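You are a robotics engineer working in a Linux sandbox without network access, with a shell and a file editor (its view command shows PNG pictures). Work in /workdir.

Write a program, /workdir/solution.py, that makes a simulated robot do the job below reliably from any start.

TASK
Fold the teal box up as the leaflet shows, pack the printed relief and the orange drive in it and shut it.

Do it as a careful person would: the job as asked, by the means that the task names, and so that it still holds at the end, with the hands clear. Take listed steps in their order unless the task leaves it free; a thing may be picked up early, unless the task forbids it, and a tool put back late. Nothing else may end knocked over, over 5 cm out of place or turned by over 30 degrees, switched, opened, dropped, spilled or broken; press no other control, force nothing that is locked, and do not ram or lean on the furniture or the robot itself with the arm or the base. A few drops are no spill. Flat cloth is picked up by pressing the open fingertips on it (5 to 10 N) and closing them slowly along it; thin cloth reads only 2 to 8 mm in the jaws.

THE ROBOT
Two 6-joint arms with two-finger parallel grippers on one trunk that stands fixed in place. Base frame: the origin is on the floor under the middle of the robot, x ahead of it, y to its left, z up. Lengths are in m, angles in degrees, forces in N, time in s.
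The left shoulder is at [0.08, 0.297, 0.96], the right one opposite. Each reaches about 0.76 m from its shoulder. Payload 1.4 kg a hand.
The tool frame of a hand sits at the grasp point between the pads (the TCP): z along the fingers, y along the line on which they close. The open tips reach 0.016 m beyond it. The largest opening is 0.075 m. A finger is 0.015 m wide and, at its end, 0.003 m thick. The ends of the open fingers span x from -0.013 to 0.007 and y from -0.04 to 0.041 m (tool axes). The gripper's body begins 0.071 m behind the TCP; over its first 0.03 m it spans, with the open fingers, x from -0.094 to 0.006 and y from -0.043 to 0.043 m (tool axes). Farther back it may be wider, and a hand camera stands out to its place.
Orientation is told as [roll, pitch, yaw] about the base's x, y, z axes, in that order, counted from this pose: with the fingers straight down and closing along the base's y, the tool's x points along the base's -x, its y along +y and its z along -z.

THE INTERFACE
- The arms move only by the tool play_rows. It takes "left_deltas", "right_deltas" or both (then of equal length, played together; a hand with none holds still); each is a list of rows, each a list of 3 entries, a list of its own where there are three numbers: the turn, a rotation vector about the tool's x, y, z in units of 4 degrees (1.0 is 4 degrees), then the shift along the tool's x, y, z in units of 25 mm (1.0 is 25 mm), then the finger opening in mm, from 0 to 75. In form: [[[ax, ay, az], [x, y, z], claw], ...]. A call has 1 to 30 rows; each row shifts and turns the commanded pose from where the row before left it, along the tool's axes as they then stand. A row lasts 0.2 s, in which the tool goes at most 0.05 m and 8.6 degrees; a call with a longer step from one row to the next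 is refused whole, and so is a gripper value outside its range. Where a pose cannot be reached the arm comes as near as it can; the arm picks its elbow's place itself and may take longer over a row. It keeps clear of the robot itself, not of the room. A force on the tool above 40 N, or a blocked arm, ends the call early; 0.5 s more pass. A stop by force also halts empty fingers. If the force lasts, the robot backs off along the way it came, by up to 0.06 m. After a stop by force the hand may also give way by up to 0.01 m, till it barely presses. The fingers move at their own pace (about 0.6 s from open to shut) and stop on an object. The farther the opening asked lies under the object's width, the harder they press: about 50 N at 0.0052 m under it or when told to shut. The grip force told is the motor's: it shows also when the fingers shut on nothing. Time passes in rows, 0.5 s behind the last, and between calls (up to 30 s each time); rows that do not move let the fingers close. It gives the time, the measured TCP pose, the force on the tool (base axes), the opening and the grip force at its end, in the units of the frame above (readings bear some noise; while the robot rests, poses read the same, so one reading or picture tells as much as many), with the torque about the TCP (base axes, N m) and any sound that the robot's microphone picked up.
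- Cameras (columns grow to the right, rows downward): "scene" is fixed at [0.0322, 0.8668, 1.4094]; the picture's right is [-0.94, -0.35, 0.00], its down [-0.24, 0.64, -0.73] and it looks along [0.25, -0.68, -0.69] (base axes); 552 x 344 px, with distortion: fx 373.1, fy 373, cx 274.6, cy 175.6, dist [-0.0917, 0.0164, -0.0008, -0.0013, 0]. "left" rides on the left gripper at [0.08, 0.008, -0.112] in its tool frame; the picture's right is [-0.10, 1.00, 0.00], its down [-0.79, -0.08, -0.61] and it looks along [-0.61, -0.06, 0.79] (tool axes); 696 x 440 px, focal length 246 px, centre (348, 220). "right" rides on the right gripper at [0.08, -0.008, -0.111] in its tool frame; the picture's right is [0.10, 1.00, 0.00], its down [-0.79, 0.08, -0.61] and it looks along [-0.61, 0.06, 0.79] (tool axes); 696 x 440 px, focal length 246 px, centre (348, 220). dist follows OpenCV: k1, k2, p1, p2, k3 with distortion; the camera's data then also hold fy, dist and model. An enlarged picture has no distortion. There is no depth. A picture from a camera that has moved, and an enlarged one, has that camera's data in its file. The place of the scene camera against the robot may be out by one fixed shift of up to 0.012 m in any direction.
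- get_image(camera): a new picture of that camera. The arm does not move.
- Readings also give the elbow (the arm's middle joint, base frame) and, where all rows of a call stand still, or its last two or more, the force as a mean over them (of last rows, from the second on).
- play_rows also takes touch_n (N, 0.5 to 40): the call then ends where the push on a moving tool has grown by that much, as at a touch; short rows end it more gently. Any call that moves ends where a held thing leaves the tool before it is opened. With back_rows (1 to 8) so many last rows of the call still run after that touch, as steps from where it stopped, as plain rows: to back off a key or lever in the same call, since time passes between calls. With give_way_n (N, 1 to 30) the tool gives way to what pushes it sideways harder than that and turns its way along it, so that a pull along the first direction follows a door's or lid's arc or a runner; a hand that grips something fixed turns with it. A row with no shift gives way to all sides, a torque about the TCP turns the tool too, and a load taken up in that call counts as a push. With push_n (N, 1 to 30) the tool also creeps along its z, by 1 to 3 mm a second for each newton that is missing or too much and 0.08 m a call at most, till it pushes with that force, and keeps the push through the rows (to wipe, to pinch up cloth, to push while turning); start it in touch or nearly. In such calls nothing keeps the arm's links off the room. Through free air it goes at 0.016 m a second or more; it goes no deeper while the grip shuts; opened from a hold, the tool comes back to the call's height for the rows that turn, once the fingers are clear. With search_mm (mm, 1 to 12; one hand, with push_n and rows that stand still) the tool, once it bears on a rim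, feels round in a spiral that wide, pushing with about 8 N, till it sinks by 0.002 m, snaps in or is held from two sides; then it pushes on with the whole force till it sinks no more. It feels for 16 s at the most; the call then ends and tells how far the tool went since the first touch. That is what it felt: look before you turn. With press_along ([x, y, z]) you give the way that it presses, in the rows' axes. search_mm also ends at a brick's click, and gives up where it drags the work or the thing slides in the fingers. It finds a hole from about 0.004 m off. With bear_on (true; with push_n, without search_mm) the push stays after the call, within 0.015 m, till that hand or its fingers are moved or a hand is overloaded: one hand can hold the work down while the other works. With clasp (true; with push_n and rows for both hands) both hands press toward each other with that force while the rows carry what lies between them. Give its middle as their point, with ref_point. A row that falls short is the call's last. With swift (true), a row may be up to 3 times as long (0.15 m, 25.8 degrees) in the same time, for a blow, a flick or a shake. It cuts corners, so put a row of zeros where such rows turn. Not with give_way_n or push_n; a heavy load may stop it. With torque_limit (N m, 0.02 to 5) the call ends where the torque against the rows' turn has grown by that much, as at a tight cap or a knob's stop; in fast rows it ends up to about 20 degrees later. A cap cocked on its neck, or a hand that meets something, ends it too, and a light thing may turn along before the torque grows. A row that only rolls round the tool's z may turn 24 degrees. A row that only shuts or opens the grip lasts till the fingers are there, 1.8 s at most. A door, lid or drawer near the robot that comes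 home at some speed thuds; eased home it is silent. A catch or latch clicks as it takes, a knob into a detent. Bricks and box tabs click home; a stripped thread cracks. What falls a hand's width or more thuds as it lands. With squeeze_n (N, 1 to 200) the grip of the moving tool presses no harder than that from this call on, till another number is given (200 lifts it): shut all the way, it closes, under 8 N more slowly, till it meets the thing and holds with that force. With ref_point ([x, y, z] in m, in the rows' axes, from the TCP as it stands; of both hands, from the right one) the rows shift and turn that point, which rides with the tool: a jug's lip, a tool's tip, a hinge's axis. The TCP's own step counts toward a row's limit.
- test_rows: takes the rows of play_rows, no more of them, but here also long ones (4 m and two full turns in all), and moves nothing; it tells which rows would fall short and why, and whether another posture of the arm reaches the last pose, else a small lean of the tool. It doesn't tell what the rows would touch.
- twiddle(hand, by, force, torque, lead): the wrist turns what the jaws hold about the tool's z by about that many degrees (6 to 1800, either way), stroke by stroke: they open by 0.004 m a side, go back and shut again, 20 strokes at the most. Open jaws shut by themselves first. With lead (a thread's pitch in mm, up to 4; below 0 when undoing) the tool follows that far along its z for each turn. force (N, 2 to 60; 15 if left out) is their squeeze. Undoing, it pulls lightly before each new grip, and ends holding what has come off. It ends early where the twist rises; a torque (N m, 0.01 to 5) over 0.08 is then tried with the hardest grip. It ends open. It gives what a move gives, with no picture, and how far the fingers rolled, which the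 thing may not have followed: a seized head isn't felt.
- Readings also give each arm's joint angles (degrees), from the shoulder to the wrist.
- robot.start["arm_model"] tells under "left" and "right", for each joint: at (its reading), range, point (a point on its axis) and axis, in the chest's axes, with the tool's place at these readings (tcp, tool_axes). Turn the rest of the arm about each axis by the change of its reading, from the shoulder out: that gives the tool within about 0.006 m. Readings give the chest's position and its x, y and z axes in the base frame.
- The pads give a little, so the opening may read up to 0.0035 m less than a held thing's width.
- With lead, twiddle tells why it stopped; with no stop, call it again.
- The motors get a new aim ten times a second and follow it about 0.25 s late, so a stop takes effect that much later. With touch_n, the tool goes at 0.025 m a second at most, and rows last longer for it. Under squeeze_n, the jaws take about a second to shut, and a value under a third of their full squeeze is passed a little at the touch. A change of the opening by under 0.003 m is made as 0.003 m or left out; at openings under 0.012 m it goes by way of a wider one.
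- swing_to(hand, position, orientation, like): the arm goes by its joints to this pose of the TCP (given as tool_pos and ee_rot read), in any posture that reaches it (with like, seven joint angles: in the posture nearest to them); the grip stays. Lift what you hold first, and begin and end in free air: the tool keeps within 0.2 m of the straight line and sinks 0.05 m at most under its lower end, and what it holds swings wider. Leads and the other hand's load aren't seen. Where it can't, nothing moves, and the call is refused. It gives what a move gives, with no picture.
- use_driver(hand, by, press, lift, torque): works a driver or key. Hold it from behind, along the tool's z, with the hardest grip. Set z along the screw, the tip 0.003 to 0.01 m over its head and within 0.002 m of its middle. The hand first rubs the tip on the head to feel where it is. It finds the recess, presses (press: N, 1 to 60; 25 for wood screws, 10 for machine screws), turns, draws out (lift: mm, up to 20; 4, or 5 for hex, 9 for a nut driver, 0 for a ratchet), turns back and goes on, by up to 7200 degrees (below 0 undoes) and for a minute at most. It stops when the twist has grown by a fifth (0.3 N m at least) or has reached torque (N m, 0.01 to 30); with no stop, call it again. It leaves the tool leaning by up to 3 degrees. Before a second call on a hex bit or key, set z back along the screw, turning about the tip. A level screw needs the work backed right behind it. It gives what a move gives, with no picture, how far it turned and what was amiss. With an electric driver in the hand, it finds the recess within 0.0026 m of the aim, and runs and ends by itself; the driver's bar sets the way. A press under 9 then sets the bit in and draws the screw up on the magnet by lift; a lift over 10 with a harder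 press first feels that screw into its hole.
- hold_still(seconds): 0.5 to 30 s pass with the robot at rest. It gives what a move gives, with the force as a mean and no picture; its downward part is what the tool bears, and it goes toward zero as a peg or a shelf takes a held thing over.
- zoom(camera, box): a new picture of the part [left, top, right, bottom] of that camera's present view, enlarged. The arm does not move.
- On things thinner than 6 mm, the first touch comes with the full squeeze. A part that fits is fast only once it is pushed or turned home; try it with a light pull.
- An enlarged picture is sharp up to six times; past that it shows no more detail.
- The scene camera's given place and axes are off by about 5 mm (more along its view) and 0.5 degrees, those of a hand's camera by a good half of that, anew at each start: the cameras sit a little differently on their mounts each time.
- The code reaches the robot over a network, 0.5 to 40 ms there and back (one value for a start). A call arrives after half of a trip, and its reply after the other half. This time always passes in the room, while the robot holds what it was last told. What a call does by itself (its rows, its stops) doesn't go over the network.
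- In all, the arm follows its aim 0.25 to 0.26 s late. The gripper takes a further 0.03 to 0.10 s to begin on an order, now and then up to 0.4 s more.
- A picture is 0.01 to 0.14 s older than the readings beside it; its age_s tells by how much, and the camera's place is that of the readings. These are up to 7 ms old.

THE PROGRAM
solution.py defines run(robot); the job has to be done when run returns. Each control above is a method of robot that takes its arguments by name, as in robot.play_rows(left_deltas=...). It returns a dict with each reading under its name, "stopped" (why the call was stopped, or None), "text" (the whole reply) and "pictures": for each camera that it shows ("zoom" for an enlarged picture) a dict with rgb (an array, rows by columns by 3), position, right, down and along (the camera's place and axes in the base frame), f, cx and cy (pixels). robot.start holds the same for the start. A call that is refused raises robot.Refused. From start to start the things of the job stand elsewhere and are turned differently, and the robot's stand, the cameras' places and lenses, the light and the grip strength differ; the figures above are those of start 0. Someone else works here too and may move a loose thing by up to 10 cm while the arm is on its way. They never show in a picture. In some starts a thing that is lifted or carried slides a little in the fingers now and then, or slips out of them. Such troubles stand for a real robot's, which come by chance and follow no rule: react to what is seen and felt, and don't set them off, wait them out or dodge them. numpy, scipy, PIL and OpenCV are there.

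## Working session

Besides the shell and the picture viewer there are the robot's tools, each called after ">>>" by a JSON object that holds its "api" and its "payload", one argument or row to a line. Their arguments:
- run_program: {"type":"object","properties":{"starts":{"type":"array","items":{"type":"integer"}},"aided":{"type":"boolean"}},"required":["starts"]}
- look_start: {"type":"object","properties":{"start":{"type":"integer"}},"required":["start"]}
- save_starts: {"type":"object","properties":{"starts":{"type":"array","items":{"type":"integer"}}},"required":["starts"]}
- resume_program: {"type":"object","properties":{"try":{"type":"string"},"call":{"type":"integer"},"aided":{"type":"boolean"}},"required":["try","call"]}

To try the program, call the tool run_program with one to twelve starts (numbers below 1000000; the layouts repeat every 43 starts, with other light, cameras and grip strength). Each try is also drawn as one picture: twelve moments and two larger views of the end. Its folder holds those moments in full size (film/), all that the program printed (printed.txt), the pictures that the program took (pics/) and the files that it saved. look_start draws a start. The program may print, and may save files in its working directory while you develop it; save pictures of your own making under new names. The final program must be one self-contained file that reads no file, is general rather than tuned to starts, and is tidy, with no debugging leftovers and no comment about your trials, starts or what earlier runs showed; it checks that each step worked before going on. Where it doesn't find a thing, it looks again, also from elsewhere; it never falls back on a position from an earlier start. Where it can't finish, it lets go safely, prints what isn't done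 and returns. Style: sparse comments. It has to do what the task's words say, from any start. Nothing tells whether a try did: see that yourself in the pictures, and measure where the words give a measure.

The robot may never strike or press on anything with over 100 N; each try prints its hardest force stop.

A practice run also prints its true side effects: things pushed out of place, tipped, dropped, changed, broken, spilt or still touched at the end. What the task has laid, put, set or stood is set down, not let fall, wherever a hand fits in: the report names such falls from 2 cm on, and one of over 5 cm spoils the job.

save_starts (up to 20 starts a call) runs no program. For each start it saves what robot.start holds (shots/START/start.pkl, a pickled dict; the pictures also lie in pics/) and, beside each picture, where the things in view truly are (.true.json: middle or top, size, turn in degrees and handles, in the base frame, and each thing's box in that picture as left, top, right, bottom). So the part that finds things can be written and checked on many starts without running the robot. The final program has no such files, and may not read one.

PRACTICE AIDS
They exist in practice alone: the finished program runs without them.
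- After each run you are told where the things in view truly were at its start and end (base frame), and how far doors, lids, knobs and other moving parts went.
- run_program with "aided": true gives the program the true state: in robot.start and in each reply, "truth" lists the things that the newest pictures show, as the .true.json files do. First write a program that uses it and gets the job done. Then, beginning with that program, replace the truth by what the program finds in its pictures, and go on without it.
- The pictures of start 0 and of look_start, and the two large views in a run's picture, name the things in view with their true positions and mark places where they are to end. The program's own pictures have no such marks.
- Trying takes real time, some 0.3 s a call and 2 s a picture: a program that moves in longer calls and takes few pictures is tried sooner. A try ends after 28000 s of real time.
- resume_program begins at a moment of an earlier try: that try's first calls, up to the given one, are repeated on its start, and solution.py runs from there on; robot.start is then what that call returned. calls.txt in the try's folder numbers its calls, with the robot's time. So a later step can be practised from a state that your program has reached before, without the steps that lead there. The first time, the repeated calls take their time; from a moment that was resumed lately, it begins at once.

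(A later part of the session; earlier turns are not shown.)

```bash
cd /workdir && cat src/b_vision.py src/b_world.py
```

```text
from a_geom import *


class Picture:
    """An undistorted picture with its colour classes. Pixels count from the first pixel's middle."""

    def __init__(self, data):
        self.f = np.array([data['f'], data.get('fy', data['f'])])
        self.c = np.array([data['cx'], data['cy']]) - 0.5
        rgb = np.ascontiguousarray(data['rgb'])
        if data.get('dist') is not None:
            K = np.array([[self.f[0], 0, self.c[0]], [0, self.f[1], self.c[1]], [0, 0, 1]])
            rgb = cv2.undistort(rgb, K, np.array(data['dist'], float))
        axes = np.array([data['right'], data['down'], data['along']]).T
        self.T = pose(1000 * np.array(data['position']), Rotation.from_matrix(axes).as_matrix())
        self.rgb, self.shown = rgb, np.ones(rgb.shape[:2], 'f4')
        r, g, b = cv2.split(cv2.GaussianBlur(rgb.astype('f4'), (0, 0), 0.5))
        self.level = 0.5 * (g + b) - 0.72 * r
        self.teal = np.clip((np.minimum(g, 1.25 * b) - r) / (g + r + 20) / 0.16 - 0.45, 0, 1)
        grey = (self.teal < 0.5) & (r - b < 0.12 * (r + b) + 6) & (r < 105)
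        robot = cv2.morphologyEx(grey.astype('u1'), cv2.MORPH_OPEN, np.ones((5, 5), 'u1'))
        self.clear = 1 - cv2.dilate(robot, np.ones((3, 3), 'u1')).astype('f4')
        self.sort()

    def sort(self):
        """Tells wood and orange from the rest, by their tint against the table's."""
        r, g, b = cv2.split(cv2.GaussianBlur(self.rgb.astype('f4'), (0, 0), 0.8) + 6)
        red, yellow = np.log(r / g), np.log(g / b)
        likely = (red > 0.02) & (red < 0.42) & (yellow > 0.27) & (yellow < 0.75) & (g > 45)
        if likely.any():
            red, yellow, g = red - np.median(red[likely]), yellow - np.median(yellow[likely]), g / np.median(g[likely])
        self.orange = (red > 0.25) & (yellow > 0.08) & (g > 0.15)
        self.wood = (red > -0.22) & (red + yellow > -0.27) & (yellow > -0.22) & (g > 0.27) & ~self.orange

    def outline(self, T, P):
        return cv2.convexHull(np.clip(self.project(T, P), -3000, 3000).astype('f4'))[:, 0]

    def hide(self, T, P, rim=5):
        cv2.fillConvexPoly(self.shown, self.outline(T, P).astype('i4'), 0)
        cv2.polylines(self.shown, [self.outline(T, P).astype('i4')], True, 0, 2 * rim)

    def project(self, T, P):
        Q = (P - T[:3, 3]) @ T[:3, :3]
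        return Q[..., :2] / np.maximum(Q[..., 2:], 1) * self.f + self.c

    def rays(self, T, px):
        d = (np.asarray(px, float) - self.c) / self.f
        return np.concatenate([d, np.ones_like(d[..., :1])], -1) @ T[:3, :3].T

    def lift(self, T, px, z):
        d = self.rays(T, px)
        return T[:3, 3] + d * (z - T[2, 3]) / np.minimum(d[..., 2:], -1e-3)

    def inside(self, px, margin=3):
        return ((px > margin) & (px < np.array(self.teal.shape[::-1]) - 1 - margin)).all(-1)


def both(half):
    return half + [(-u, v) for u, v in half[::-1]]


def blank():
    """Panels in the box's frame (u to the right, v to the lid): parent, hinge, its way out, outlines."""
    panels = {
        'base': (None, (0, 0), (0, 1), [both([(81.5, -86.6), (81.5, 86.7)])]),
        'front': ('base', (0, -86.6), (0, -1), [both([(82.2, -129.5), (82.2, -86.6)])]),
        'top': ('front', (0, -129.5), (0, -1), [both([(78.4, -136.3), (78.4, -129.5)])]),
        'inner': ('top', (0, -136.3), (0, -1), [both([(75.4, -176.6), (78.2, -136.3)])] + [
            [(s * u, v) for u, v in ((27.5, -176.6), (29, -179.5), (60, -179.5), (61.5, -176.6))] for s in (1, -1)]),
        'back': ('base', (0, 86.7), (0, 1), [both([(81, 86.7), (81, 129.7)])]),
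        'lid': ('back', (0, 129.7), (0, 1), [both([(77.1, 129.7), (77.1, 292.5)])]),
        'flap': ('lid', (0, 292.5), (0, 1), [both([(71, 292.5), (60, 324.5)])])}
    for s, k in ((1, '+'), (-1, '-')):
        for name, parent, (u, v), (du, dv), outline in (
                ('side', 'base', (81.5, 0), (1, 0), [(81.5, -83.2), (123.3, -83.2), (123.3, 83.2), (81.5, 83.2)]),
                ('front ear', 'side' + k, (0, -83.2), (0, -1),
                 [(84, -83.2), (121.6, -83.2), (121.6, -121), (112, -138.4), (84, -138.4)]),
                ('back ear', 'side' + k, (0, 83.2), (0, 1),
                 [(84, 83.2), (121.6, 83.2), (121.6, 113), (112, 132.4), (84, 132.4)]),
                ('wing', 'lid', (77.1, 0), (1, 0),
                 [(77.1, 135), (86, 138), (97, 148), (105, 160), (110.6, 172), (110.6, 270), (77.1, 283)])):
            panels[name + k] = (parent, (s * u, v), (s * du, dv), [[(s * a, b) for a, b in outline]])
    return panels


class Card:
    """The mailer as convex plates on hinges."""
    PANELS = blank()
    NAMES = list(PANELS)

    def __init__(self):
        plates = [(i, np.array(o, float)) for i, p in enumerate(self.PANELS.values()) for o in p[3]]
        self.owner = np.array([i for i, _ in plates])
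        self.planes = np.tile([0, 0, 1, -1e3], (len(plates), 9, 1))
        self.cut = np.zeros((len(plates), 9), bool)
        edges = []
        for j, (i, o) in enumerate(plates):
            self.planes[j, :2] = [0, 0, 1, -3], [0, 0, -1, 0]
            for k, (a, b) in enumerate(zip(o, np.roll(o, -1, 0)), 2):
                t = unit(b - a)
                n = np.array([t[1], -t[0]])
                n *= np.sign(n @ (a - o.mean(0)))
                self.planes[j, k] = [*n, 0, -n @ a]
                beyond = tuple((a + b) / 2 + 0.3 * n)
                self.cut[j, k] = all(cv2.pointPolygonTest(p.astype('f4'), beyond, False) < 0 for _, p in plates)
                edges += [(*(a + t * d), z, *t, 0, i, self.cut[j, k])
                          for d in np.arange(3, norm(b - a) - 2, 4) for z in (0, 3)]
        edges = np.array(edges)
        self.points, self.along = edges[:, :3], edges[:, 3:6]
        self.panel, self.sharp = edges[:, 6].astype(int), edges[:, 7] > 0

    def outlines(self):
        return [np.c_[outline, np.zeros(len(outline))] for panel in self.PANELS.values() for outline in panel[3]]

    def frames(self, angles):
        out = {None: np.eye(4)}
        for name, (parent, at, way, _) in self.PANELS.items():
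            R, p = rot((way[1], -way[0], 0), angles.get(name, 0)), np.array([*at, 1.5])
            out[name] = out[parent] @ pose(p - R @ p, R)
        return np.array([out[name] for name in self.NAMES])

    def branch(self, names):
        """Tells which panels move with these hinges."""
        moved = set(names)
        for name, panel in self.PANELS.items():
            if panel[0] in moved:
                moved.add(name)
        return np.array([name in moved for name in self.NAMES])

    def place(self, F, index):
        G = F[self.panel[index]]
        return np.einsum('nij,nj->ni', G[:, :3, :3], self.points[index]) + G[:, :3, 3]

    def cast(self, F, eye, rays, panels=None):
        """Depth of the first hit along each ray, and whether a teal face shows there."""
        depth, teal = np.full(len(rays), np.inf, 'f4'), np.zeros(len(rays), bool)
        rays = rays.T.astype('f4')
        for planes, cut, i in zip(self.planes, self.cut, self.owner):
            if panels is None or panels[i]:
                planes = planes @ inv(F[i])
                slope = planes[:, :3].astype('f4') @ rays + np.float32(1e-9)
                t = -(planes @ np.r_[eye, 1]).astype('f4')[:, None] / slope
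                enter = np.where(slope < 0, t, -1)
                near = enter.max(0)
                hit = (near > 0) & (near < np.where(slope > 0, t, np.inf).min(0)) & (near < depth)
                depth[hit], teal[hit] = near[hit], ~cut[enter[:, hit].argmax(0)]
        return depth, teal

    def contour(self, pic, T, F):
        """The edge points where teal should end in the picture, and the normals out of the teal."""
        P = self.place(F, slice(None))
        px = pic.project(T, P)
        index = np.where(pic.inside(px) & ((P - T[:3, 3]) @ T[:3, 2] > 30))[0]
        px = px[index]
        along = np.einsum('nij,nj->ni', F[self.panel[index], :3, :3], self.along[index])
        t = pic.project(T, P[index] + along) - px
        n = t[:, ::-1] * [1, -1] / (norm(t, axis=1)[:, None] + 1e-9)
        probes = px + np.array([-2, -0.12, 0.12, 2])[:, None, None] * n
        teal = self.cast(F, T[:3, 3], pic.rays(T, probes).reshape(-1, 3))[1].reshape(4, -1)
        keep = (teal[0] == teal[1]) & (teal[1] != teal[2]) & (teal[2] == teal[3])
        return index[keep], px[keep], (n * np.where(teal[1], 1, -1)[:, None])[keep]

    def slide(self, pic, T, angles, unsure, span):
        """Coarse search for the box's place on the table."""
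        F = self.frames(angles)
        index, _, n = self.contour(pic, T, F)
        use = np.where(~self.branch(unsure)[self.panel[index]])[0]
        use = use[::len(use) // 220 + 1]
        P, n = self.place(F, index[use]), n[use]
        coarse = max(span / 40, 1)
        teal, n = cv2.GaussianBlur(pic.teal, (0, 0), 1.3 * coarse ** 1.5), 2.2 * coarse ** 1.5 * n
        steps = np.arange(-span, span + 0.1, 2.5 * coarse)
        grid = np.stack(np.meshgrid(steps, steps, [0.0]), -1).reshape(-1, 1, 3)
        best = (-np.inf, T)
        for yaw in steps[len(steps) // 2 % 2::2] / 4:
            px = pic.project(T, P @ rot(Z, yaw).T + grid)
            step = sample(teal, px - n) - sample(teal, px + n)
            score = (step * sample(pic.clear, px + n)).sum(1) - 0.02 * (norm(grid[:, 0], axis=1) + 3 * abs(yaw))
            if score.max() > best[0]:
                best = (score.max(), inv(pose(grid[score.argmax(), 0], rot(Z, yaw))) @ T)
        return best[1]

    def scan(self, pic, T, angles, options):
        """Picks the set of hinge angles that paints the picture best."""
        moving = self.branch(options[0])
        frames = [self.frames({**angles, **option}) for option in options]
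        region = np.zeros(pic.teal.shape, 'u1')
        for F in frames:
            px = pic.project(T, self.place(F, moving[self.panel]))
            cv2.fillConvexPoly(region, cv2.convexHull(np.clip(px, -2000, 2000).astype('i4')), 1)
        rows, cols = np.nonzero(region * (pic.clear > 0))
        pick = np.random.default_rng(0).permutation(len(rows))[:7000]
        rows, cols = rows[pick], cols[pick]
        rays, seen = pic.rays(T, np.c_[cols, rows]), pic.teal[rows, cols]
        depth, teal = self.cast(frames[0], T[:3, 3], rays, ~moving)
        costs = []
        for F in frames:
            d, t = self.cast(F, T[:3, 3], rays, moving)
            costs.append(np.abs(np.where(d < depth, t, teal) - seen).sum())
        return options[int(np.argmin(costs))]

    def search(self, pic, T, yaws):
        """The likeliest places of the flat blank in a picture, best first."""
        cell, corner = 5.0, np.array([-100, -600])
        rows, cols = np.mgrid[:300, :230]
        px = pic.project(T, np.dstack([corner[0] + cell * cols, corner[1] + cell * rows, 0 * rows + TABLE]))
        seen = sample((2 * pic.teal - 1) * pic.clear, px).astype('f4')
        found = []
        for yaw in yaws:
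            shape = np.zeros((151, 151), 'u1')
            for outline in self.outlines():
                cv2.fillConvexPoly(shape, np.int32(16 * (outline @ rot(Z, yaw)[:2].T / cell + 75)), 1, shift=4)
            pattern = 2 * shape.astype('f4') - cv2.dilate(shape, np.ones((11, 11), 'u1'))
            _, score, _, at = cv2.minMaxLoc(cv2.filter2D(seen, -1, pattern, borderType=cv2.BORDER_CONSTANT))
            found.append((score / shape.sum(), *(corner + cell * np.array(at)), yaw))
        found.sort(reverse=True)
        rivals = [f for f in found if abs(wrap(f[3] - found[0][3])) > 150]
        return [planar(*f[1:]) for f in found[:1] + rivals[:1] if f[0] > 0.1]

    def edges(self, pic, px, n, reach):
        s = np.arange(-reach - 2, reach + 2.1, 0.5)
        line = px[:, None] + s[:, None] * n[:, None]
        level, teal, clear = sample(pic.level, line), sample(pic.teal, line), sample(pic.clear, line)
        slope = level[:, 2:-4] + level[:, 1:-5] - level[:, 4:-2] - level[:, 5:-1]
        middle, low = slope[:, 1:-1], np.minimum(teal[:, 6:-2], teal[:, 8:])
        peak = (middle >= slope[:, :-2]) & (middle >= slope[:, 2:]) & (middle > 10)
        peak &= (teal[:, :-8] > 0.7) & (low < 0.45) & (clear[:, 8:] > 0.9) & (clear[:, 4:-4] > 0.9)
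        i = np.where(peak, np.abs(s[4:-4]), 99).argmin(1)
        k = np.arange(len(px))
        a, b, c = slope[k, i], slope[k, i + 1], slope[k, i + 2]
        offset = s[4:-4][i] + 0.25 * (a - c) / np.minimum(a - 2 * b + c, -1e-3)
        return px + offset[:, None] * n, peak.any(1), clear[:, len(s) // 2 - 4:len(s) // 2 + 5].min(1) > 0.9

    def refine(self, pic, T, angles, loose, reaches, spread=(20, 20, 3, 1, 1, 5)):
        """Fits the camera's place T in the box's frame and the loose hinges to the teal edges."""
        names, angles = list(loose), dict(angles)
        prior = 1 / np.r_[spread, [loose[k] for k in names]] ** 2
        total = np.zeros(len(prior))
        for reach in reaches:
            F = self.frames(angles)
            index, px, n = self.contour(pic, T, F)
            found, ok, clear = self.edges(pic, px, n, reach)
            index, px, n, found = index[ok], px[ok], n[ok], found[ok]
            P = self.place(F, index)
            moved = [pic.project(shift(0.01 * e) @ T, P) for e in np.eye(6)]
            moved += [pic.project(T, self.place(self.frames({**angles, k: angles.get(k, 0) + 0.01}), index)) for k in names]
            J = np.array([((m - px) * n).sum(1) / 0.01 for m in moved]).T
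            r0, x = ((px - found) * n).sum(1), np.zeros(len(prior))
            for _ in range(4):
                r = r0 + J @ x
                w = np.where(self.sharp[index], 1, 0.2) / (1 + (r / (0.25 * reach)) ** 2)
                H = J.T @ (J * w[:, None])
                x = -np.linalg.solve(H + np.diag(prior), J.T @ (w * r0) + prior * total)
            total += x
            T = shift(x[:6]) @ T
            angles.update({k: angles.get(k, 0) + d for k, d in zip(names, x[6:])})
        good = np.abs(r0 + J @ x) < 1
        sd = np.sqrt(np.diag(inv(H + np.diag(prior))))
        return dict(T=T, angles=angles, count=good.sum(), share=good.sum() / max(clear.sum(), 1), H=H[:6, :6],
                    sd=dict(zip(names, sd[6:])), spread=sd[:6])

    def track(self, pic, T, angles, scans=(), span=15, slack=2.5):
        """scans: lists of options for the hinges that may have moved far."""
        unsure = [k for options in scans for k in options[0]]
        for wide in (span, 20) if span > 40 else (span,):
            T = self.slide(pic, T, angles, unsure, wide)
        loose = {k: slack for k in angles}
        if scans:
            T = self.refine(pic, T, angles, {**loose, **{k: 20 for k in unsure}}, (4, 3))['T']
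            for options in scans:
                angles = {**angles, **self.scan(pic, T, angles, options)}
        return self.refine(pic, T, angles, {**loose, **{k: 5 for k in unsure}}, (6, 4, 3, 2, 2))


CARD = Card()
from b_vision import *


def corners(xs, ys, zs):
    return np.array([(x, y, z) for x in xs for y in ys for z in zs], float)


class Ground:
    """A plan of the table: its near edge, its right end, and how much room there is at each place."""
    CELL, CORNER = 5.0, np.array([50, -700])
    GRID = np.dstack([*(CORNER[:, None, None] + CELL * np.mgrid[:180, :290]), np.full((180, 290), TABLE)])

    def __init__(self, views, box):
        seen = wood = 0
        for pic, T in views:
            px = pic.project(T, self.GRID)
            near = 1 / (1 + (norm(self.GRID - T[:3, 3], axis=2) / 350) ** 4)
            seen, wood = seen + near * sample(pic.shown, px), wood + near * sample(pic.shown * pic.wood, px)
        card = np.zeros(self.GRID.shape[:2], 'u1')
        for outline in CARD.outlines():
            cv2.fillConvexPoly(card, np.int32(self.cells(apply(box, outline)) + 0.5), 1)
        wood, known = wood > 0.55 * seen + 1e-3, (seen > 1e-2) & (card == 0)
        x, y = self.GRID[..., 0], self.GRID[..., 1]

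        def begin(region, axis):
            share = (wood & region).sum(axis) / ((known & region).sum(axis) + 5)
            return np.argmax(np.convolve(share > 0.6, np.ones(10), 'valid') > 9)

        self.edge = x[begin((y > -250) & (y < 450), 1), 0]
        self.end = y[0, begin((x > self.edge + 30) & (x < self.edge + 220), 0)]
        taken = ~wood & (cv2.dilate(card, np.ones((3, 3), 'u1')) == 0) & (x > self.edge + 120) & (y > self.end + 30)
        disc = cv2.getStructuringElement(cv2.MORPH_ELLIPSE, (19, 19))
        blocked = cv2.dilate(cv2.morphologyEx(taken.astype('u1'), cv2.MORPH_OPEN, disc), np.ones((7, 7), 'u1')) & taken
        self.field = self.CELL * (cv2.distanceTransform(1 - blocked, cv2.DIST_L2, 5) - cv2.distanceTransform(blocked, cv2.DIST_L2, 5))

    def cells(self, P):
        return ((np.asarray(P)[..., :2] - self.CORNER) / self.CELL)[..., ::-1]

    def room(self, P):
        """Distance to the leaflet, which leans away."""
        return (sample(self.field, self.cells(P), 200) + 0.4 * (P[:, 2] - TABLE)).min()

    def support(self, P):
        return (P[:, :2] - [self.edge, self.end]).min()


class Thing:
    """A block-shaped thing to pack; its pose has x along its length."""

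    def __init__(self, name, size):
        self.name, self.size, self.pose = name, size, None
        length, width, height = size
        self.corners = corners((-length / 2, length / 2), (-width / 2, width / 2), (0, height))
        self.points = corners(np.linspace(-0.5, 0.5, 13) * length, np.linspace(-0.5, 0.5, 7) * width, (0, height))

    def distance(self, T, P):
        return (np.abs(apply(inv(T), P)[:, :2]) - np.array(self.size[:2]) / 2).max(1).min()

    def evidence(self, pic):
        own = pic.orange
        if self.name == 'drive':
            count, labels = cv2.connectedComponents(own.astype('u1'))
            filled = np.zeros(own.shape, 'u1')
            for k in np.where(np.bincount(labels.ravel()) > 40)[0][1:]:
                cv2.fillConvexPoly(filled, cv2.convexHull(np.argwhere(labels == k)[:, ::-1].astype('i4')), 1)
            own = own | (filled > 0) & ~pic.wood & (pic.teal < 0.5)
        else:
            own = ~(pic.wood | pic.orange | (pic.teal > 0.5))
        return (2 * own.astype('f4') - 1) * pic.shown

    def candidates(self, pic, T, evidence, allowed):
        plan = sample(evidence, pic.project(T, Ground.GRID + self.size[2] / 2 * Z)).astype('f4')
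        yaws, scores = np.arange(0, 180, 15), []
        for yaw in yaws:
            shape = np.zeros((41, 41), 'u1')
            px = (self.corners @ rot(Z, yaw).T)[:, 1::-1] / Ground.CELL + 20
            cv2.fillConvexPoly(shape, cv2.convexHull(np.int32(16 * px)), 1, shift=4)
            pattern = 2 * shape.astype('f4') - cv2.dilate(shape, np.ones((7, 7), 'u1'))
            scores.append(cv2.filter2D(plan, -1, pattern) / np.abs(pattern).sum())
        best = np.max(scores, 0) * allowed
        for _ in range(4):
            i, j = np.unravel_index(best.argmax(), best.shape)
            if best[i, j] > 0.3:
                yield np.r_[Ground.GRID[i, j, :2], yaws[np.argmax(scores, 0)[i, j]]]
                best[max(i - 10, 0):i + 11, max(j - 10, 0):j + 11] = 0

    def find(self, pic, T, allowed, floor=0):
        """The best match of the thing's silhouette: its quality, the share of it in view, and its pose."""
        evidence, found = self.evidence(pic), []

        def cover(p, grow=1.0):
            px = pic.outline(T, apply(raised(planar(*p), floor), self.corners * [(1 + grow) / 2, grow, 1]))
            low = np.clip(px.min(0), 0, 2000).astype(int)
            part = evidence[low[1]:max(int(px[:, 1].max()) + 2, 0), low[0]:max(int(px[:, 0].max()) + 2, 0)]
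            mask = np.zeros(part.shape, 'u1')
            if part.size:
                cv2.fillConvexPoly(mask, np.int32(16 * (px - low)), 1, shift=4)
            return np.array([part[mask > 0].sum(), np.abs(part[mask > 0]).sum(), cv2.contourArea(px)])

        for p in self.candidates(pic, T, evidence, allowed):
            for step in (6, 6, 4, 4, 2, 2, 1, 1):
                p = max((p + step * d for d in corners(*[(0, -1, 1)] * 3)), key=lambda q: cover(q)[0])
            inner, ring = cover(p), cover(p, 1.5) - cover(p, 1.15)
            quality = (inner[0] / (inner[1] + 1) - ring[0] / (ring[1] + 1)) / 2
            if inner[1] > max(0.5 * inner[2], 120):
                found.append((quality, min(inner[1] / inner[2], 1), raised(planar(*p), floor)))
        return max((f for f in found if f[0] > 0.6), key=lambda f: f[0], default=None)
```

```bash
cd /workdir && cat dev.py solution.py st/full.py chk.sh mall.sh mock2.py
```

```text
import sys,glob,pickle,json,time
sys.path.insert(0,'/workdir/src')
import importlib,os
top=importlib.import_module(sorted(os.path.basename(f)[:-3] for f in glob.glob('/workdir/src/?_*.py'))[-1])
globals().update({k:v for k,v in vars(top).items() if not k.startswith('__')})
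np.set_printoptions(linewidth=200,suppress=True,precision=1)
NM={'front wall':'front','wall top':'top','inner wall':'inner','back wall':'back','lid':'lid','lid flap':'flap','left side':'side-','right side':'side+','left front ear':'front ear-','right front ear':'front ear+','left back ear':'back ear-','right back ear':'back ear+','left lid wing':'wing-','right lid wing':'wing+'}
SH={k:(''.join(w[0] for w in k.rstrip('+-').split())+k[-1] if k[-1] in'+-' else k[:3]) for k in NM.values()}
Base=Job
class Dev(Base):
    n=0
    def __init__(s,robot):
        s.truth={};s.tr={};s.absorb(robot.start);s.mock=type(robot).__name__=='Mock';s.clock=0;super().__init__(robot)
    def absorb(s,r):
        for t in r.get('truth',[]):
            k=t['name'].replace('teal box ','');s.truth[k]=t
            if k in NM: s.tr[NM[k]]=t['now']
    def call(s,name,**k):
        r=super().call(name,**k);s.absorb(r);s.n+=1;s.clock=r.get('clock',s.clock)
        if r.get('stopped') or 'out of reach' in r.get('text',''): print(s.n,'STOP',(r.get('stopped') or r['text'][r['text'].find('out of reach')-11:])[:200])
        if r.get('heard'): print(s.n,'SOUND',r['heard'])
        s.save()
        return r
    def trueB(s): t=s.truth['teal box'];return np.array([t['centre'][0]*1000,t['centre'][1]*1000,t['yaw']])
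    def ang(s,*names): return ' '.join('%s=%.0f'%(SH[k],s.tr[k]) for k in (names or s.tr) if k in s.tr and abs(s.tr[k])>.5)
    def look(s,arm,*scans,**k):
        if s.mock: s.n+=1;return s.robot.look(s,arm,scans)
        f=super().look(arm,*scans,**k)
        names=[x for sc in scans for x in([sc[0]] if isinstance(sc,tuple) else sc[0])]
        names+=[k for k in s.tr if k not in names and abs(s.tr[k]-s.angle(k))>5]
        print(s.n,'look',arm.hand[0],f['count'],'%.2f'%f['share'],flat(s.box),flat(s.box)-s.trueB() if s.truth else '',' '.join('%s=%.0f/%.0f'%(SH[k],s.angle(k),s.tr.get(k,-1)) for k in names))
        s.save()
        return f
    def st(s,c,tag,*names):
        a=c.arm;w=c.where()
        print(s.n,tag,'in',w[0],'out',w[1],'F',a.force,'gap %.1f %.0f'%(a.opening,a.grip),s.ang(*names))
    def note(s,c,tag,*names):
        if isinstance(tag,Thing):
            f=names[0];t=s.truth.get('printed relief' if tag.name=='relief' else 'orange drive')
            d=flat(f[2])-[t['centre'][0]*1000,t['centre'][1]*1000,t['yaw']] if f and t else np.zeros(3);d[2]=wrap(d[2],180)
            print(s.n,'spy',tag.name,f and '%.2f %.2f %s %s'%(f[0],f[1],flat(f[2]),d))
        elif c: s.st(c,tag,*s.changed())
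        else: print(s.n,tag,s.ang(*s.changed()))
    def changed(s):
        last=s.__dict__.setdefault('last',{});ch=[k for k in s.tr if abs(s.tr[k]-last.get(k,0))>1.5];last.update({k:s.tr[k] for k in ch});return ch or ['none']
    def save(s):
        if not s.mock: pickle.dump({k:(v if k!='views' else []) for k,v in s.__dict__.items() if k not in('robot','ground')},open('state%d.pkl'%s.n,'wb'))
        if not s.mock and getattr(s,'ground',None) and not os.path.exists('ground.pkl'): pickle.dump(s.ground,open('ground.pkl','wb'))
    def sight(s,arm,yaws,pic=None):
        if s.mock and pic is None: return dict(T=inv(s.box)@arm.eye(),H=np.eye(6)*1000,count=200,share=1)
        f=super().sight(arm,yaws,pic);print(s.n,'sight',f and (f['count'],round(f['share'],2)));return f
    def shot(s,w=60,p=None):
        c=s.robot.start['pictures'].get('scene') if not hasattr(s,'cam0') else s.cam0
        pic=Picture(dict(c,rgb=np.zeros((8,8,3),'u1')));x,y=pic.project(pic.T,s.box[:3,3] if p is None else p)
        x=np.clip(x,w,552-w);y=np.clip(y,w*.62,344-w*.62)
        return s.call('zoom',camera='scene',box=[int(x-w),int(y-w*.62),int(x+w),int(y+w*.62)])
def traced(name):
    def f(s,*a,**k):
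        print(s.n,'>>',name,*[x.name if isinstance(x,Thing) else x if isinstance(x,str) else flat(x) for x in a if isinstance(x,(Thing,str)) or getattr(x,'shape',0)==(4,4)],'t=%.0f'%s.clock);s.save()
        r=getattr(Base,name)(s,*a,**k)
        if name=='survey': print('ground',s.ground.edge,s.ground.end,[next((x for x in range(400,900,5) if s.ground.room(np.array([[x,y,TABLE]]))<=0),0) for y in (-100,20,170,360)])
        return r
    setattr(Dev,name,f)
for k in 'survey fold_sides tuck_ears build_front crease_lid pack shut recover drag pull take put raise_flap poke rise roll_over seat steady raise_lid swing_lid tuck'.split(): traced(k)
def rundir(run): return glob.glob('/workdir/runs/%03d_start%d'%run if isinstance(run,tuple) else '/workdir/runs/%03d_*'%run)[0]
def back(robot,run,n):
    s=Dev.__new__(Dev);s.__dict__=pickle.load(open(rundir(run)+'/state%d.pkl'%n,'rb'));s.robot=robot;s.mock=type(robot).__name__=='Mock'
    g=rundir(run)+'/ground.pkl';s.ground=pickle.load(open(g,'rb')) if os.path.exists(g) else None
    s.cam0=pickle.load(open('/workdir/shots/%d/start.pkl'%(int(rundir(run).split('start')[1])%43),'rb'))['pictures']['scene'];s.cam0['rgb']=None
    if s.mock and hasattr(robot,'sync'): robot.sync(s)
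    return s
def getpic(f):
    p=json.load(open(f+'.json'));p['rgb']=cv2.imread(f+'.png')[:,:,::-1].copy();return p
def balls(a):
    T=a.goal;g=a.gap/2;B=[]
    for sy in (1,-1):
        for h,r,xs in ((4,5,(0,)),(14,7,(-1,-11)),(28,8,(-2,-14,-26)),(44,11,(-5,-22,-40)),(62,14,(-8,-32,-56,-78))): B+=[(x,sy*(g+r*.6),-h,r) for x in xs]
    B+=[(x,y,-100,20) for x in (-12,-44,-76) for y in (-30,0,30)]+[(-44,0,z,36) for z in (-135,-170,-205)]+[(80,0,-128,22),(45,0,-140,12),(10,0,-150,12)]
    B=np.array(B,float);F,P,A=a.chain(a.meant)
    arm=[np.r_[P[3],50],np.r_[P[4],45]]+[np.r_[P[3]+(P[2]-P[3])*t,42] for t in (.25,.5,.75,1)]
    return np.vstack([np.c_[apply(T,B[:,:3]),B[:,3]],arm])
def apart(s):
    A,C=balls(s.left),balls(s.right);return (norm(A[:,None,:3]-C[:,:3],axis=2)-A[:,None,3]-C[:,3]).min()
import sys; sys.path.insert(0,'/workdir')
from dev import *
def run(robot):
    b=back(robot,(95,10),179);a=b.left;c,L=b.crease('side+');G=('side+','back ear+','front ear+')
    b.look(a,('side+',0,110))
    b.overfold(c,L,b.angle('side+'),135,1)
    b.go(a,raised(a.goal,45),c.tips(-45,75,0,75));b.look(a,('side+',0,110))
    d=min(70-L*cos(b.angle('side+')),60);press=20
    def bear(roll, gap, force=press,F=0):
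        return c.tips(-d, 3, roll, gap, (-F, -force))
    b.land(c, d, 0, L + 10)
    b.go(a, bear(0, 75, 0), bear(0, 75), pace=2, squeeze_n=40)
    def at(k): return min(k-88,29),(d*sin(k)+1.5+1.5*cos(k))/sin(k-min(k-88,29))
    b.go(a, *[bear(0, gap) for gap in np.arange(70, d + 3, -5)], *[bear(*at(k),F=3) for k in (93,100,108,116,124,130,136)]);b.st(c,136,*G)
    w=c.where();r=norm(w[1]-[0,1.5]);k0=atan2(w[1,1]-1.5,w[1,0]);print(r,k0)
    for dk in (3,6,9,12,15,19,24):
        p=w[1]+r*(ray(k0+dk)-ray(k0));span=p-w[0]
        T,g,W=c.tips(*p,atan2(span[1],span[0])-1,norm(span),(-5,-22),outer=True)
        b.go(a,(T,g,W*np.r_[1,1,1,[.5]*3]));b.st(c,dk,*G)
    b.shot(40);b.hold(8);b.st(c,'held',*G)
    b.go(c.arm,*[bear(at(a)[0],at(a)[1]+6,10) for a in (140,135,120,105)],bear(8,70,8),c.tips(-d,8,0,75),c.tips(-d,60,0,75))
    print(b.ang(*G))
import sys; sys.path.insert(0,'/workdir')
from dev import *
def run(robot):
    Dev(robot).work()
python3 mock2.py ${1:-13} $2 2>&1| grep -E "Error|Refused|^time|Trouble|Stopped|line [0-9]+, in|not done" | tail -8
for s in ${@:-$(seq 0 31)}; do echo $s; done | OMP_NUM_THREADS=1 OPENBLAS_NUM_THREADS=1 xargs -P2 -I{} sh -c 'timeout 250 python3 mock2.py {} > mk/{}.txt 2>&1'
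for s in ${@:-$(seq 0 31)}; do echo "$s: drag $(grep -c '>> drag' mk/$s.txt) take $(grep -c '>> take' mk/$s.txt) pull $(grep -c '>> pull' mk/$s.txt) $(grep -E 'Error|Trouble|Not done' mk/$s.txt | sort -u | cut -c1-60| tr '\n' '|') $(grep '^time' mk/$s.txt | sed 's/np.int64//g; s/[(),:{}'"'"']//g' | cut -c1-230)"; done
from dev import *
import runpy
cur=[]
class Mock:
    class Refused(Exception): pass
    def __init__(s,st):
        s.start=pickle.load(open(f'/workdir/shots/{st}/start.pkl','rb'));T={}
        for c in ('scene','left','right'):
            for t in json.load(open(f'/workdir/shots/{st}/pics/000_{c}.true.json'))['things']: T[t['name']]=t
        s.start['truth']=list(T.values());s.A={h:Arm(s.start,h) for h in('left','right')};s.q={h:s.A[h].q for h in s.A};s.g={h:75 for h in s.A};s.t=0;s.pics=0
    def sync(s,b):
        for a in b.arms: s.q[a.hand]=a.sent.copy();s.g[a.hand]=a.gap
    def reply(s):
        r=dict(stopped=None,text='',clock=s.t,pictures={})
        for h,a in s.A.items():
            q=s.q[h]
            if cur and getattr(cur[0],h).wrench.any(): q=getattr(cur[0],h).meant
            T=a.chain(q)[0]
            r.update({h+'_tool_pos':T[:3,3]/1000,h+'_ee_rot':Rotation.from_matrix(T[:3,:3]@np.diag([-1,1,-1])).as_euler('xyz',degrees=True),h+'_joint angles':np.insert(q,2,0),h+'_wrist_force':[0,0,0],h+'_torque':[0,0,0],h+'_finger_gap':s.g[h]/1000,h+'_grip_force':0})
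        return r
    def play_rows(s,**k):
        for h,a in s.A.items():
            T=a.chain(s.q[h])[0]
            for w,d,g in k.get(h+'_deltas',[]):
                if norm(w)*4>8.6 or norm(d)>2: raise s.Refused('step')
                T=T@shift(np.r_[np.array(d)*25,np.array(w)*4]);s.g[h]=g;s.q[h]=a.inverse(T,s.q[h])[0];s.t+=.2
        s.t+=.5;return s.reply()
    def hold_still(s,seconds): s.t+=seconds;return s.reply()
    def get_image(s,camera): s.pics+=1;return dict(pictures={camera:s.start['pictures'][camera]})
    def zoom(s,camera,box): return dict(pictures={'zoom':s.start['pictures'][camera]})
    def look(s,b,arm,scans):
        s.pics+=1
        for sc in scans:
            if isinstance(sc,tuple): b.angles[sc[0]]=min(max(b.angle(sc[0])*1.5+(90 if 'ear' in sc[0] else 25),sc[1]),sc[2],67 if sc[0]=='lid' else 61 if sc[0]=='flap' else 90)
            elif len(sc)>1: b.angles.update({k:np.percentile([o[k] for o in sc],55) for k in sc[0]})
            else: b.angles.update(sc[0])
            if not isinstance(sc,tuple):
                if 'inner' in sc[0] and len(sc)>300: b.angles.update(front=90,top=85,inner=95);b.clicks+=1
                if 'back' in sc[0] and len(sc)>40: b.angles.update(back=89,lid=91)
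        return dict(count=100,share=1,sd={k:1 for k in NM.values()})
def fake(m):
    from t8 import P
    T={t['name']:t for t in m.start['truth']};st=int(sys.argv[1])
    def find_box(s): s.box=P(T['teal box']);return [(s.left.bent(),s.sight(s.left,0))]
    def spy(s,thing,pic,eye,share=0):
        if thing.pose is None: thing.pose=P(T['printed relief' if thing.name=='relief' else 'orange drive'])
        return True
    def find(t,*a): return (1,1,t.pose) if a[2][tuple(np.int32((t.pose[:2,3]-Ground.CORNER)/5))] else None
    init=Ground.__init__
    def ground(g,views,box):
        sc=Picture(m.start['pictures']['scene']);init(g,[(sc,sc.T)],box);g.edge=min(g.edge,apply(box,np.vstack(CARD.outlines()))[:,0].min()-5);g.end=min(-350,min(T[k]['centre'][1]*1000-80 for k in('printed relief','orange drive')))
        g.field=np.where(Ground.GRID[...,0]<480,np.maximum(g.field,480-Ground.GRID[...,0]),g.field)
    slide=Dev.slide
    def sl(s,arm,path,*a): slide(s,arm,path,*a);return path[-1]@inv(path[0])
    rd=Arm.read
    def read(a,r):
        rd(a,r)
        if a.hand=='right' and abs(a.opening-40)<.01: a.opening=50
    Dev.find_box=find_box;Dev.spy=spy;Thing.find=find;Ground.__init__=ground;Dev.slide=sl;Dev.adjust=lambda s,a,v,b:b;Arm.read=read
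    pic=Picture(m.start['pictures']['left']);Dev.picture=lambda s,*a:s.views.append((pic,s.left,s.left.q)) or pic
if __name__=='__main__':
    m=Mock(int(sys.argv[1]));fake(m);lo={};cm=Arm.command;cl=Dev.call
    def call(s,*a,**k): cur[:]=[s];return cl(s,*a,**k)
    def command(a,T,gap,W):
        try: c=cm(a,T,gap,W)
        except Stopped:
            print('UNREACH',[f.name for f in __import__('traceback').extract_stack()[-6:-1]],T[:3,3],T[:3,2]*10,a.meant,a.joints(T,a.meant)[0]);raise
        if cur:
            s=cur[0];fn=next((f.name for f in __import__('traceback').extract_stack()[::-1] if f.name not in('command','go','travel','resync','<listcomp>')),'')
            def put(k,v): lo[fn+k]=min(lo.get(fn+k,(999,)),(int(v),s.n,a.hand[0],*np.int32(T[:3,3]).tolist()))
            d=apart(s);w=a.chain(c[:6])[1][3:,0].min();mg=min(*(c[:6]-a.limits[0]),*(a.limits[1]-c[:6]));miss=a.joints(T,a.meant)[1]
            if d<25: put(' apart',d)
            if w<229: put(' wrist',w)
            if mg<.5: put(' limit j%d'%np.minimum(c[:6]-a.limits[0],a.limits[1]-c[:6]).argmin(),-miss)
            elif miss>1: put(' miss',-miss)
        return c
    Arm.command=command;Dev.call=call;t0=time.time()
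    try: runpy.run_path(sys.argv[2] if len(sys.argv)>2 else 'solution.py')['run'](m)
    finally: print('time %.0f pics %d cpu %.0f'%(m.t,m.pics,time.time()-t0),lo)
```

```bash
cd /workdir && cat st/front66.py | head -80; ls runs | tail -30; tail -60 runs/082_start13/printed.txt | cut -c1-220
```

```text
import sys; sys.path.insert(0,'/workdir')
from dev import *
F3=('front','top','inner');F5=F3+('front ear-','front ear+','side-','side+')
def grid(f,t,i): return [dict(front=a,top=g,inner=h) for a in f for g in t for h in i]
d=ray
def chain(al,g1,g2,r,off=0): return [0,1.5]+42.9*d(al)+6.8*d(al+g1)+r*d(al+g1+g2)+off*d(al+g1+g2-90)
def poke(b,c,L=90,top=30,S=7,roll=-12,g=25):
    a=c.arm;z=2.5*sin(-roll);Q=lambda s,z,F=(0,0):c.tips(s,z,roll,g,F,outer=True)
    b.go(a,Q(L+9,9));b.settle(a)
    b.go(a,Q(L+7,z),Q(L+6,z,(-1,-4)),Q(L,z,(-4,-4)),Q(L,z,(-S-3,-4)),Q(L,z,(-S-3,-4)),pace=3);b.st(c,'edge',*F3)
    b.go(a,*[Q((L-t/10)*cos(t),z+L*sin(t),(-S*cos(t)-2*sin(t),2*cos(t)-S*sin(t))) for t in (2,5,10,15,20,25,top)],pace=9);b.st(c,'arc',*F3)
    b.go(a,Q(60,52,(-4,0)),Q(40,55,(-2,0)),Q(20,52,(-2,0)),pace=8);b.st(c,'in',*F3)
    b.go(a,Q(0,42,(-3,0)),pace=8);b.st(c,'in',*F5)
    b.hold(3)
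    b.go(a,Q(40,45),c.tips(70,50,-20,40,outer=True),c.tips(100,75,-30,40,outer=True),c.tips(110,100,-30,40,outer=True))
def over(b,c):
    a=c.arm;I=c.tips
    b.go(a,I(62,70,-35,52));b.settle(a)
    b.go(a,I(20,72,-35,52),I(-15,72,-35,52,(-2,0)),pace=10);b.st(c,'a',*F5)
    b.go(a,I(-32,62,-35,52,(-3,-2)),pace=6);b.st(c,'b',*F5)
    b.go(a,I(-42,46,-35,52,(-3,-5)),pace=6);b.st(c,'c',*F5)
    s0=c.where()[0][0]
    B=b.box.copy(),a.fix.copy(),a.goal.copy();b.look(a,grid(range(76,104,4),range(40,100,12),(10,)));b.box,a.fix,a.goal=B
    if b.tr['front']<70: return
    s0=c.where()[0][0]+0.75*(b.tr['front']-90)
    for want in (9,0,9,0,9,1):
        F=2 if want>4 else -5;off=0
        for i in range(5):
            s,z=c.where()[0];e=s0+want-s
            if i and e*(1 if want>4 else -1)<1.5: break
            if i: off+=e
            b.go(a,I(s0+want+off,z-2,-35,54,(F,-6)),pace=5)
        b.st(c,'w%d %d'%(want,i),*F5)
    s,z=c.where()[0];r=-s-6
    T=np.array([2,12])
    for part in ((195,205),(215,230),(240,250),(260,270)):
        way=[]
        for psi in part:
            A=chain(89,85,psi-174,r,1.5);v=T-A
            way.append(I(*T,min(atan2(v[1],v[0]),0),norm(v),(-2,-np.interp(psi,[195,240],[8,6])),outer=True))
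        b.go(a,*way,pace=5,squeeze_n=35);b.st(c,psi,*F5)
    b.go(a,*[I(2,12,0,9.8,(-1.5,-4),outer=True,shut=4)]*4);b.st(c,'clamp',*F5)
    b.go(a,*[I(2,12,0,9.8,(-1.5,-20),outer=True,shut=4)]*2);b.st(c,'down',*F5);b.shot()
    b.go(a,I(-8,12,0,9.8),*[I(-18,12,0,30)]*3,I(-18,80,0,30),I(30,100,-20,30));print(b.ang())
def rise(b,c):
    a=c.arm;al,g1,g2=[b.angle(k) for k in F3];I=lambda p,F=(0,0):c.tips(*p,-45,0,F)
    e=chain(al,g1,g2,40.3);r0=e[0]-min(e[1]-3,22);t0=atan2(e[1],e[0])*.5
    b.go(a,I((e[0]+25,40)),I((e[0]+15,4)));b.settle(a)
    b.go(a,I((r0,4)),pace=7);b.st(c,'under',*F3)
    for part in ((10,20,30,40),(50,60,70),(80,92)):
        b.go(a,*[I([0,1.5]+np.interp(t,[10,45,90],[r0,60,40])*d(t),2*d(t+90)) for t in part],pace=8);b.st(c,'rise',*F3)
    b.hold(3)
    b.go(a,I((30,35)),I((60,40)),I((85,60)),c.tips(85,95,-35,52));b.look(a,grid(range(20,70,4),range(0,70,7),(0,)))
def run(robot):
    b=back(robot,65,208);L,R=b.arms
    c=Crease(b,R,[0,-86.6],[0,-1],-1)
    if b.mock: b.tr['front']=95
    rise(b,c)
    if b.angle('front')>35: over(b,c)
069_start13
070_start13
071_start13
072_start13
073_start13
074_start13
075_start13
076_start13
077_start13
078_start13
079_start13
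080_start13
081_start13
082_start10
082_start13
082_start5
083_start10
084_start10
085_start10
086_start10
087_start10
088_start10
089_start10
090_start10
091_start10
092_start10
093_start10
094_start10
095_start10
096_start10
244 look r 147 0.65 [389.9 131.1  -3.8] [-6.1 -1.9 -0.8] fro=97/51 top=67/1 inn=16/1 fe-=103/77 fe+=103/76
247 rock in [-18.5  30.4] out [25.5 -1. ] F [0.8 5.9 5.1] gap 54.1 0 fro=46
252 rock in [-23.9  28.2] out [22.7 -0.8] F [ -3.  -10.3  12.5] gap 54.9 1 
254 rock in [-18.   29.5] out [26.  -1.9] F [-2.5  3.   6.1] gap 54.1 0 
259 rock in [-24.   28.2] out [22.5 -0.9] F [-3.5 -8.6 11.2] gap 54.9 0 
263 rock in [-18.2  30.3] out [25.8 -1.1] F [0.4 4.8 4.7] gap 54.1 0 
268 rock in [-23.2  28.4] out [23.2 -1. ] F [-2.  -8.6 11.2] gap 54.9 1 
269 STOP stopped in row 5 (right hand): the force on the tool passed its limit at 40 N (the readings are from after the stop); the commanded pose is now the measured one
Trouble: a move was cut short: stopped in row 5 (right hand): the force on the tool passed its limit at 40 N (the readings are from after the stop); the commanded pose is now the measured one
269 >> recover t=444
276 >> build_front t=459
281 spy relief 0.92 1.00 [ 397. -169.  172.] [-6. -1.  1.]
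281 spy drive None
283 spy drive None
285 spy drive 0.77 1.00 [ 528. -243.  115.] [-10.  -4.   1.]
294 look r 159 0.83 [392.  124.5  -3.9] [-6.  -8.5 -0.9] fro=90/49 top=0/1 inn=95/1 fe-=103/77 fe+=103/75
294 >> roll_over t=482
298 a in [-19.8  74.3] out [22.5 44.3] F [-0.3 -1.9  0.3] gap 51.9 1 fro=58 s+=75 fe+=79
299 c in [-34.8  30.4] out [9.4 3.1] F [-1.7 -3.   3.1] gap 51.9 1 fro=49 fe+=75
300 look r 140 0.65 [391.1 128.6  -3.6] [-6.9 -4.4 -0.6] fro=96/49 top=42/1 inn=15/1 fe-=103/77 fe+=103/75
303 rock in [-17.6  30.9] out [25.8 -0.8] F [1.  5.8 5.3] gap 53.8 0 fro=44
308 rock in [-24.2  27.9] out [22.5 -0.5] F [-2.8 -9.7 14.5] gap 54.7 0 
310 rock in [-18.8  29.6] out [25.4 -1.4] F [-0.9  3.9  8.8] gap 54.0 0 
315 rock in [-24.5  27.8] out [22.2 -0.7] F [ -2.1 -10.9  13.5] gap 54.7 1 
317 rock in [-18.9  30.1] out [25.3 -0.9] F [1.5 4.8 5.7] gap 54.0 0 
322 rock in [-23.5  28.3] out [22.7 -0.6] F [-2.2 -9.1 12.3] gap 54.5 0 
324 STOP stopped in row 10 (right hand): the held thing left the tool; the commanded pose is now the measured one
Trouble: a move was cut short: stopped in row 10 (right hand): the held thing left the tool; the commanded pose is now the measured one
324 >> recover t=515
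332 >> build_front t=531
338 spy relief 0.93 1.00 [ 398. -169.  170.] [-5. -1. -1.]
338 spy drive None
340 spy drive None
342 spy drive 0.77 1.00 [ 529. -247.  118.] [-9. -8.  4.]
351 look r 162 0.85 [393.4 132.8  -3.6] [-5.6 -7.2 -0.6] fro=83/49 top=0/1 inn=95/1 fe-=103/77 fe+=103/75
351 >> roll_over t=554
354 a in [-14.6  77.5] out [27.8 46.8] F [-1.5 -1.3  0.3] gap 52.4 0 fro=56 fe+=78
355 c in [-32.6  31. ] out [11.7  3.1] F [-1.3 -2.   3. ] gap 52.4 1 fro=49 fe+=75
356 look r 136 0.60 [392.6 132.1  -3.4] [-6.4 -7.9 -0.4] fro=89/49 top=71/1 inn=18/1 fe-=102/77 be+=84/89 fe+=103/75
357 rock in [-26.8  32.1] out [17.2  0.6] F [0.4 5.2 7.4] gap 54.1 0 fro=44
362 rock in [-31.7  29.2] out [15.   0.4] F [ -4.2 -11.8  13.6] gap 54.9 2 
363 rock in [-25.9  31.3] out [18.1 -0.1] F [-0.6  3.6  6.7] gap 54.1 0 
368 rock in [-31.7  28.9] out [15.1  0.3] F [ -3.  -10.1  13.4] gap 54.9 1 
369 rock in [-26.1  30.7] out [18.3 -0.1] F [-0.7  5.1  4.9] gap 54.1 0 
374 rock in [-31.7  29.3] out [15.   0.5] F [-6.  -9.3 12.4] gap 54.9 2 
376 clamp in [-6.5 13.7] out [-2.9 13.6] F [-0.8 -1.   4.3] gap 3.6 2 fe-=88 fro=85 fe+=88
378 look r 135 0.49 [394.4 130.8  -2.9] [-5.6 -9.2  0.1] fro=35/49 top=38/1 inn=99/1 s-=88/68 fe-=90/77 s+=83/74 be+=83/89 fe+=89/75
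378 >> roll_over t=588
382 a in [-14.3  75.4] out [27.7 45.2] F [-2.6 -1.3  0.1] gap 51.7 0 fe-=77 fro=58 fe+=78
383 c in [-31.5  24.5] out [12.5 -2.7] F [-2.  -1.9  0.1] gap 51.7 0 fro=49 fe+=75
Trouble: the box is not where it was expected
386 >> recover t=596
392 >> build_front t=611
397 spy relief 0.93 1.00 [ 397. -171.  169.] [-6. -3. -2.]
397 spy drive None
399 spy drive None
401 spy drive 0.77 1.00 [ 529. -245.  116.] [-9. -6.  2.]
Trouble: the box is not where it was expected
410 >> recover t=632
Not done: roll the front wall over; raise the wings and the flap; pack the relief and the drive; shut the lid
```

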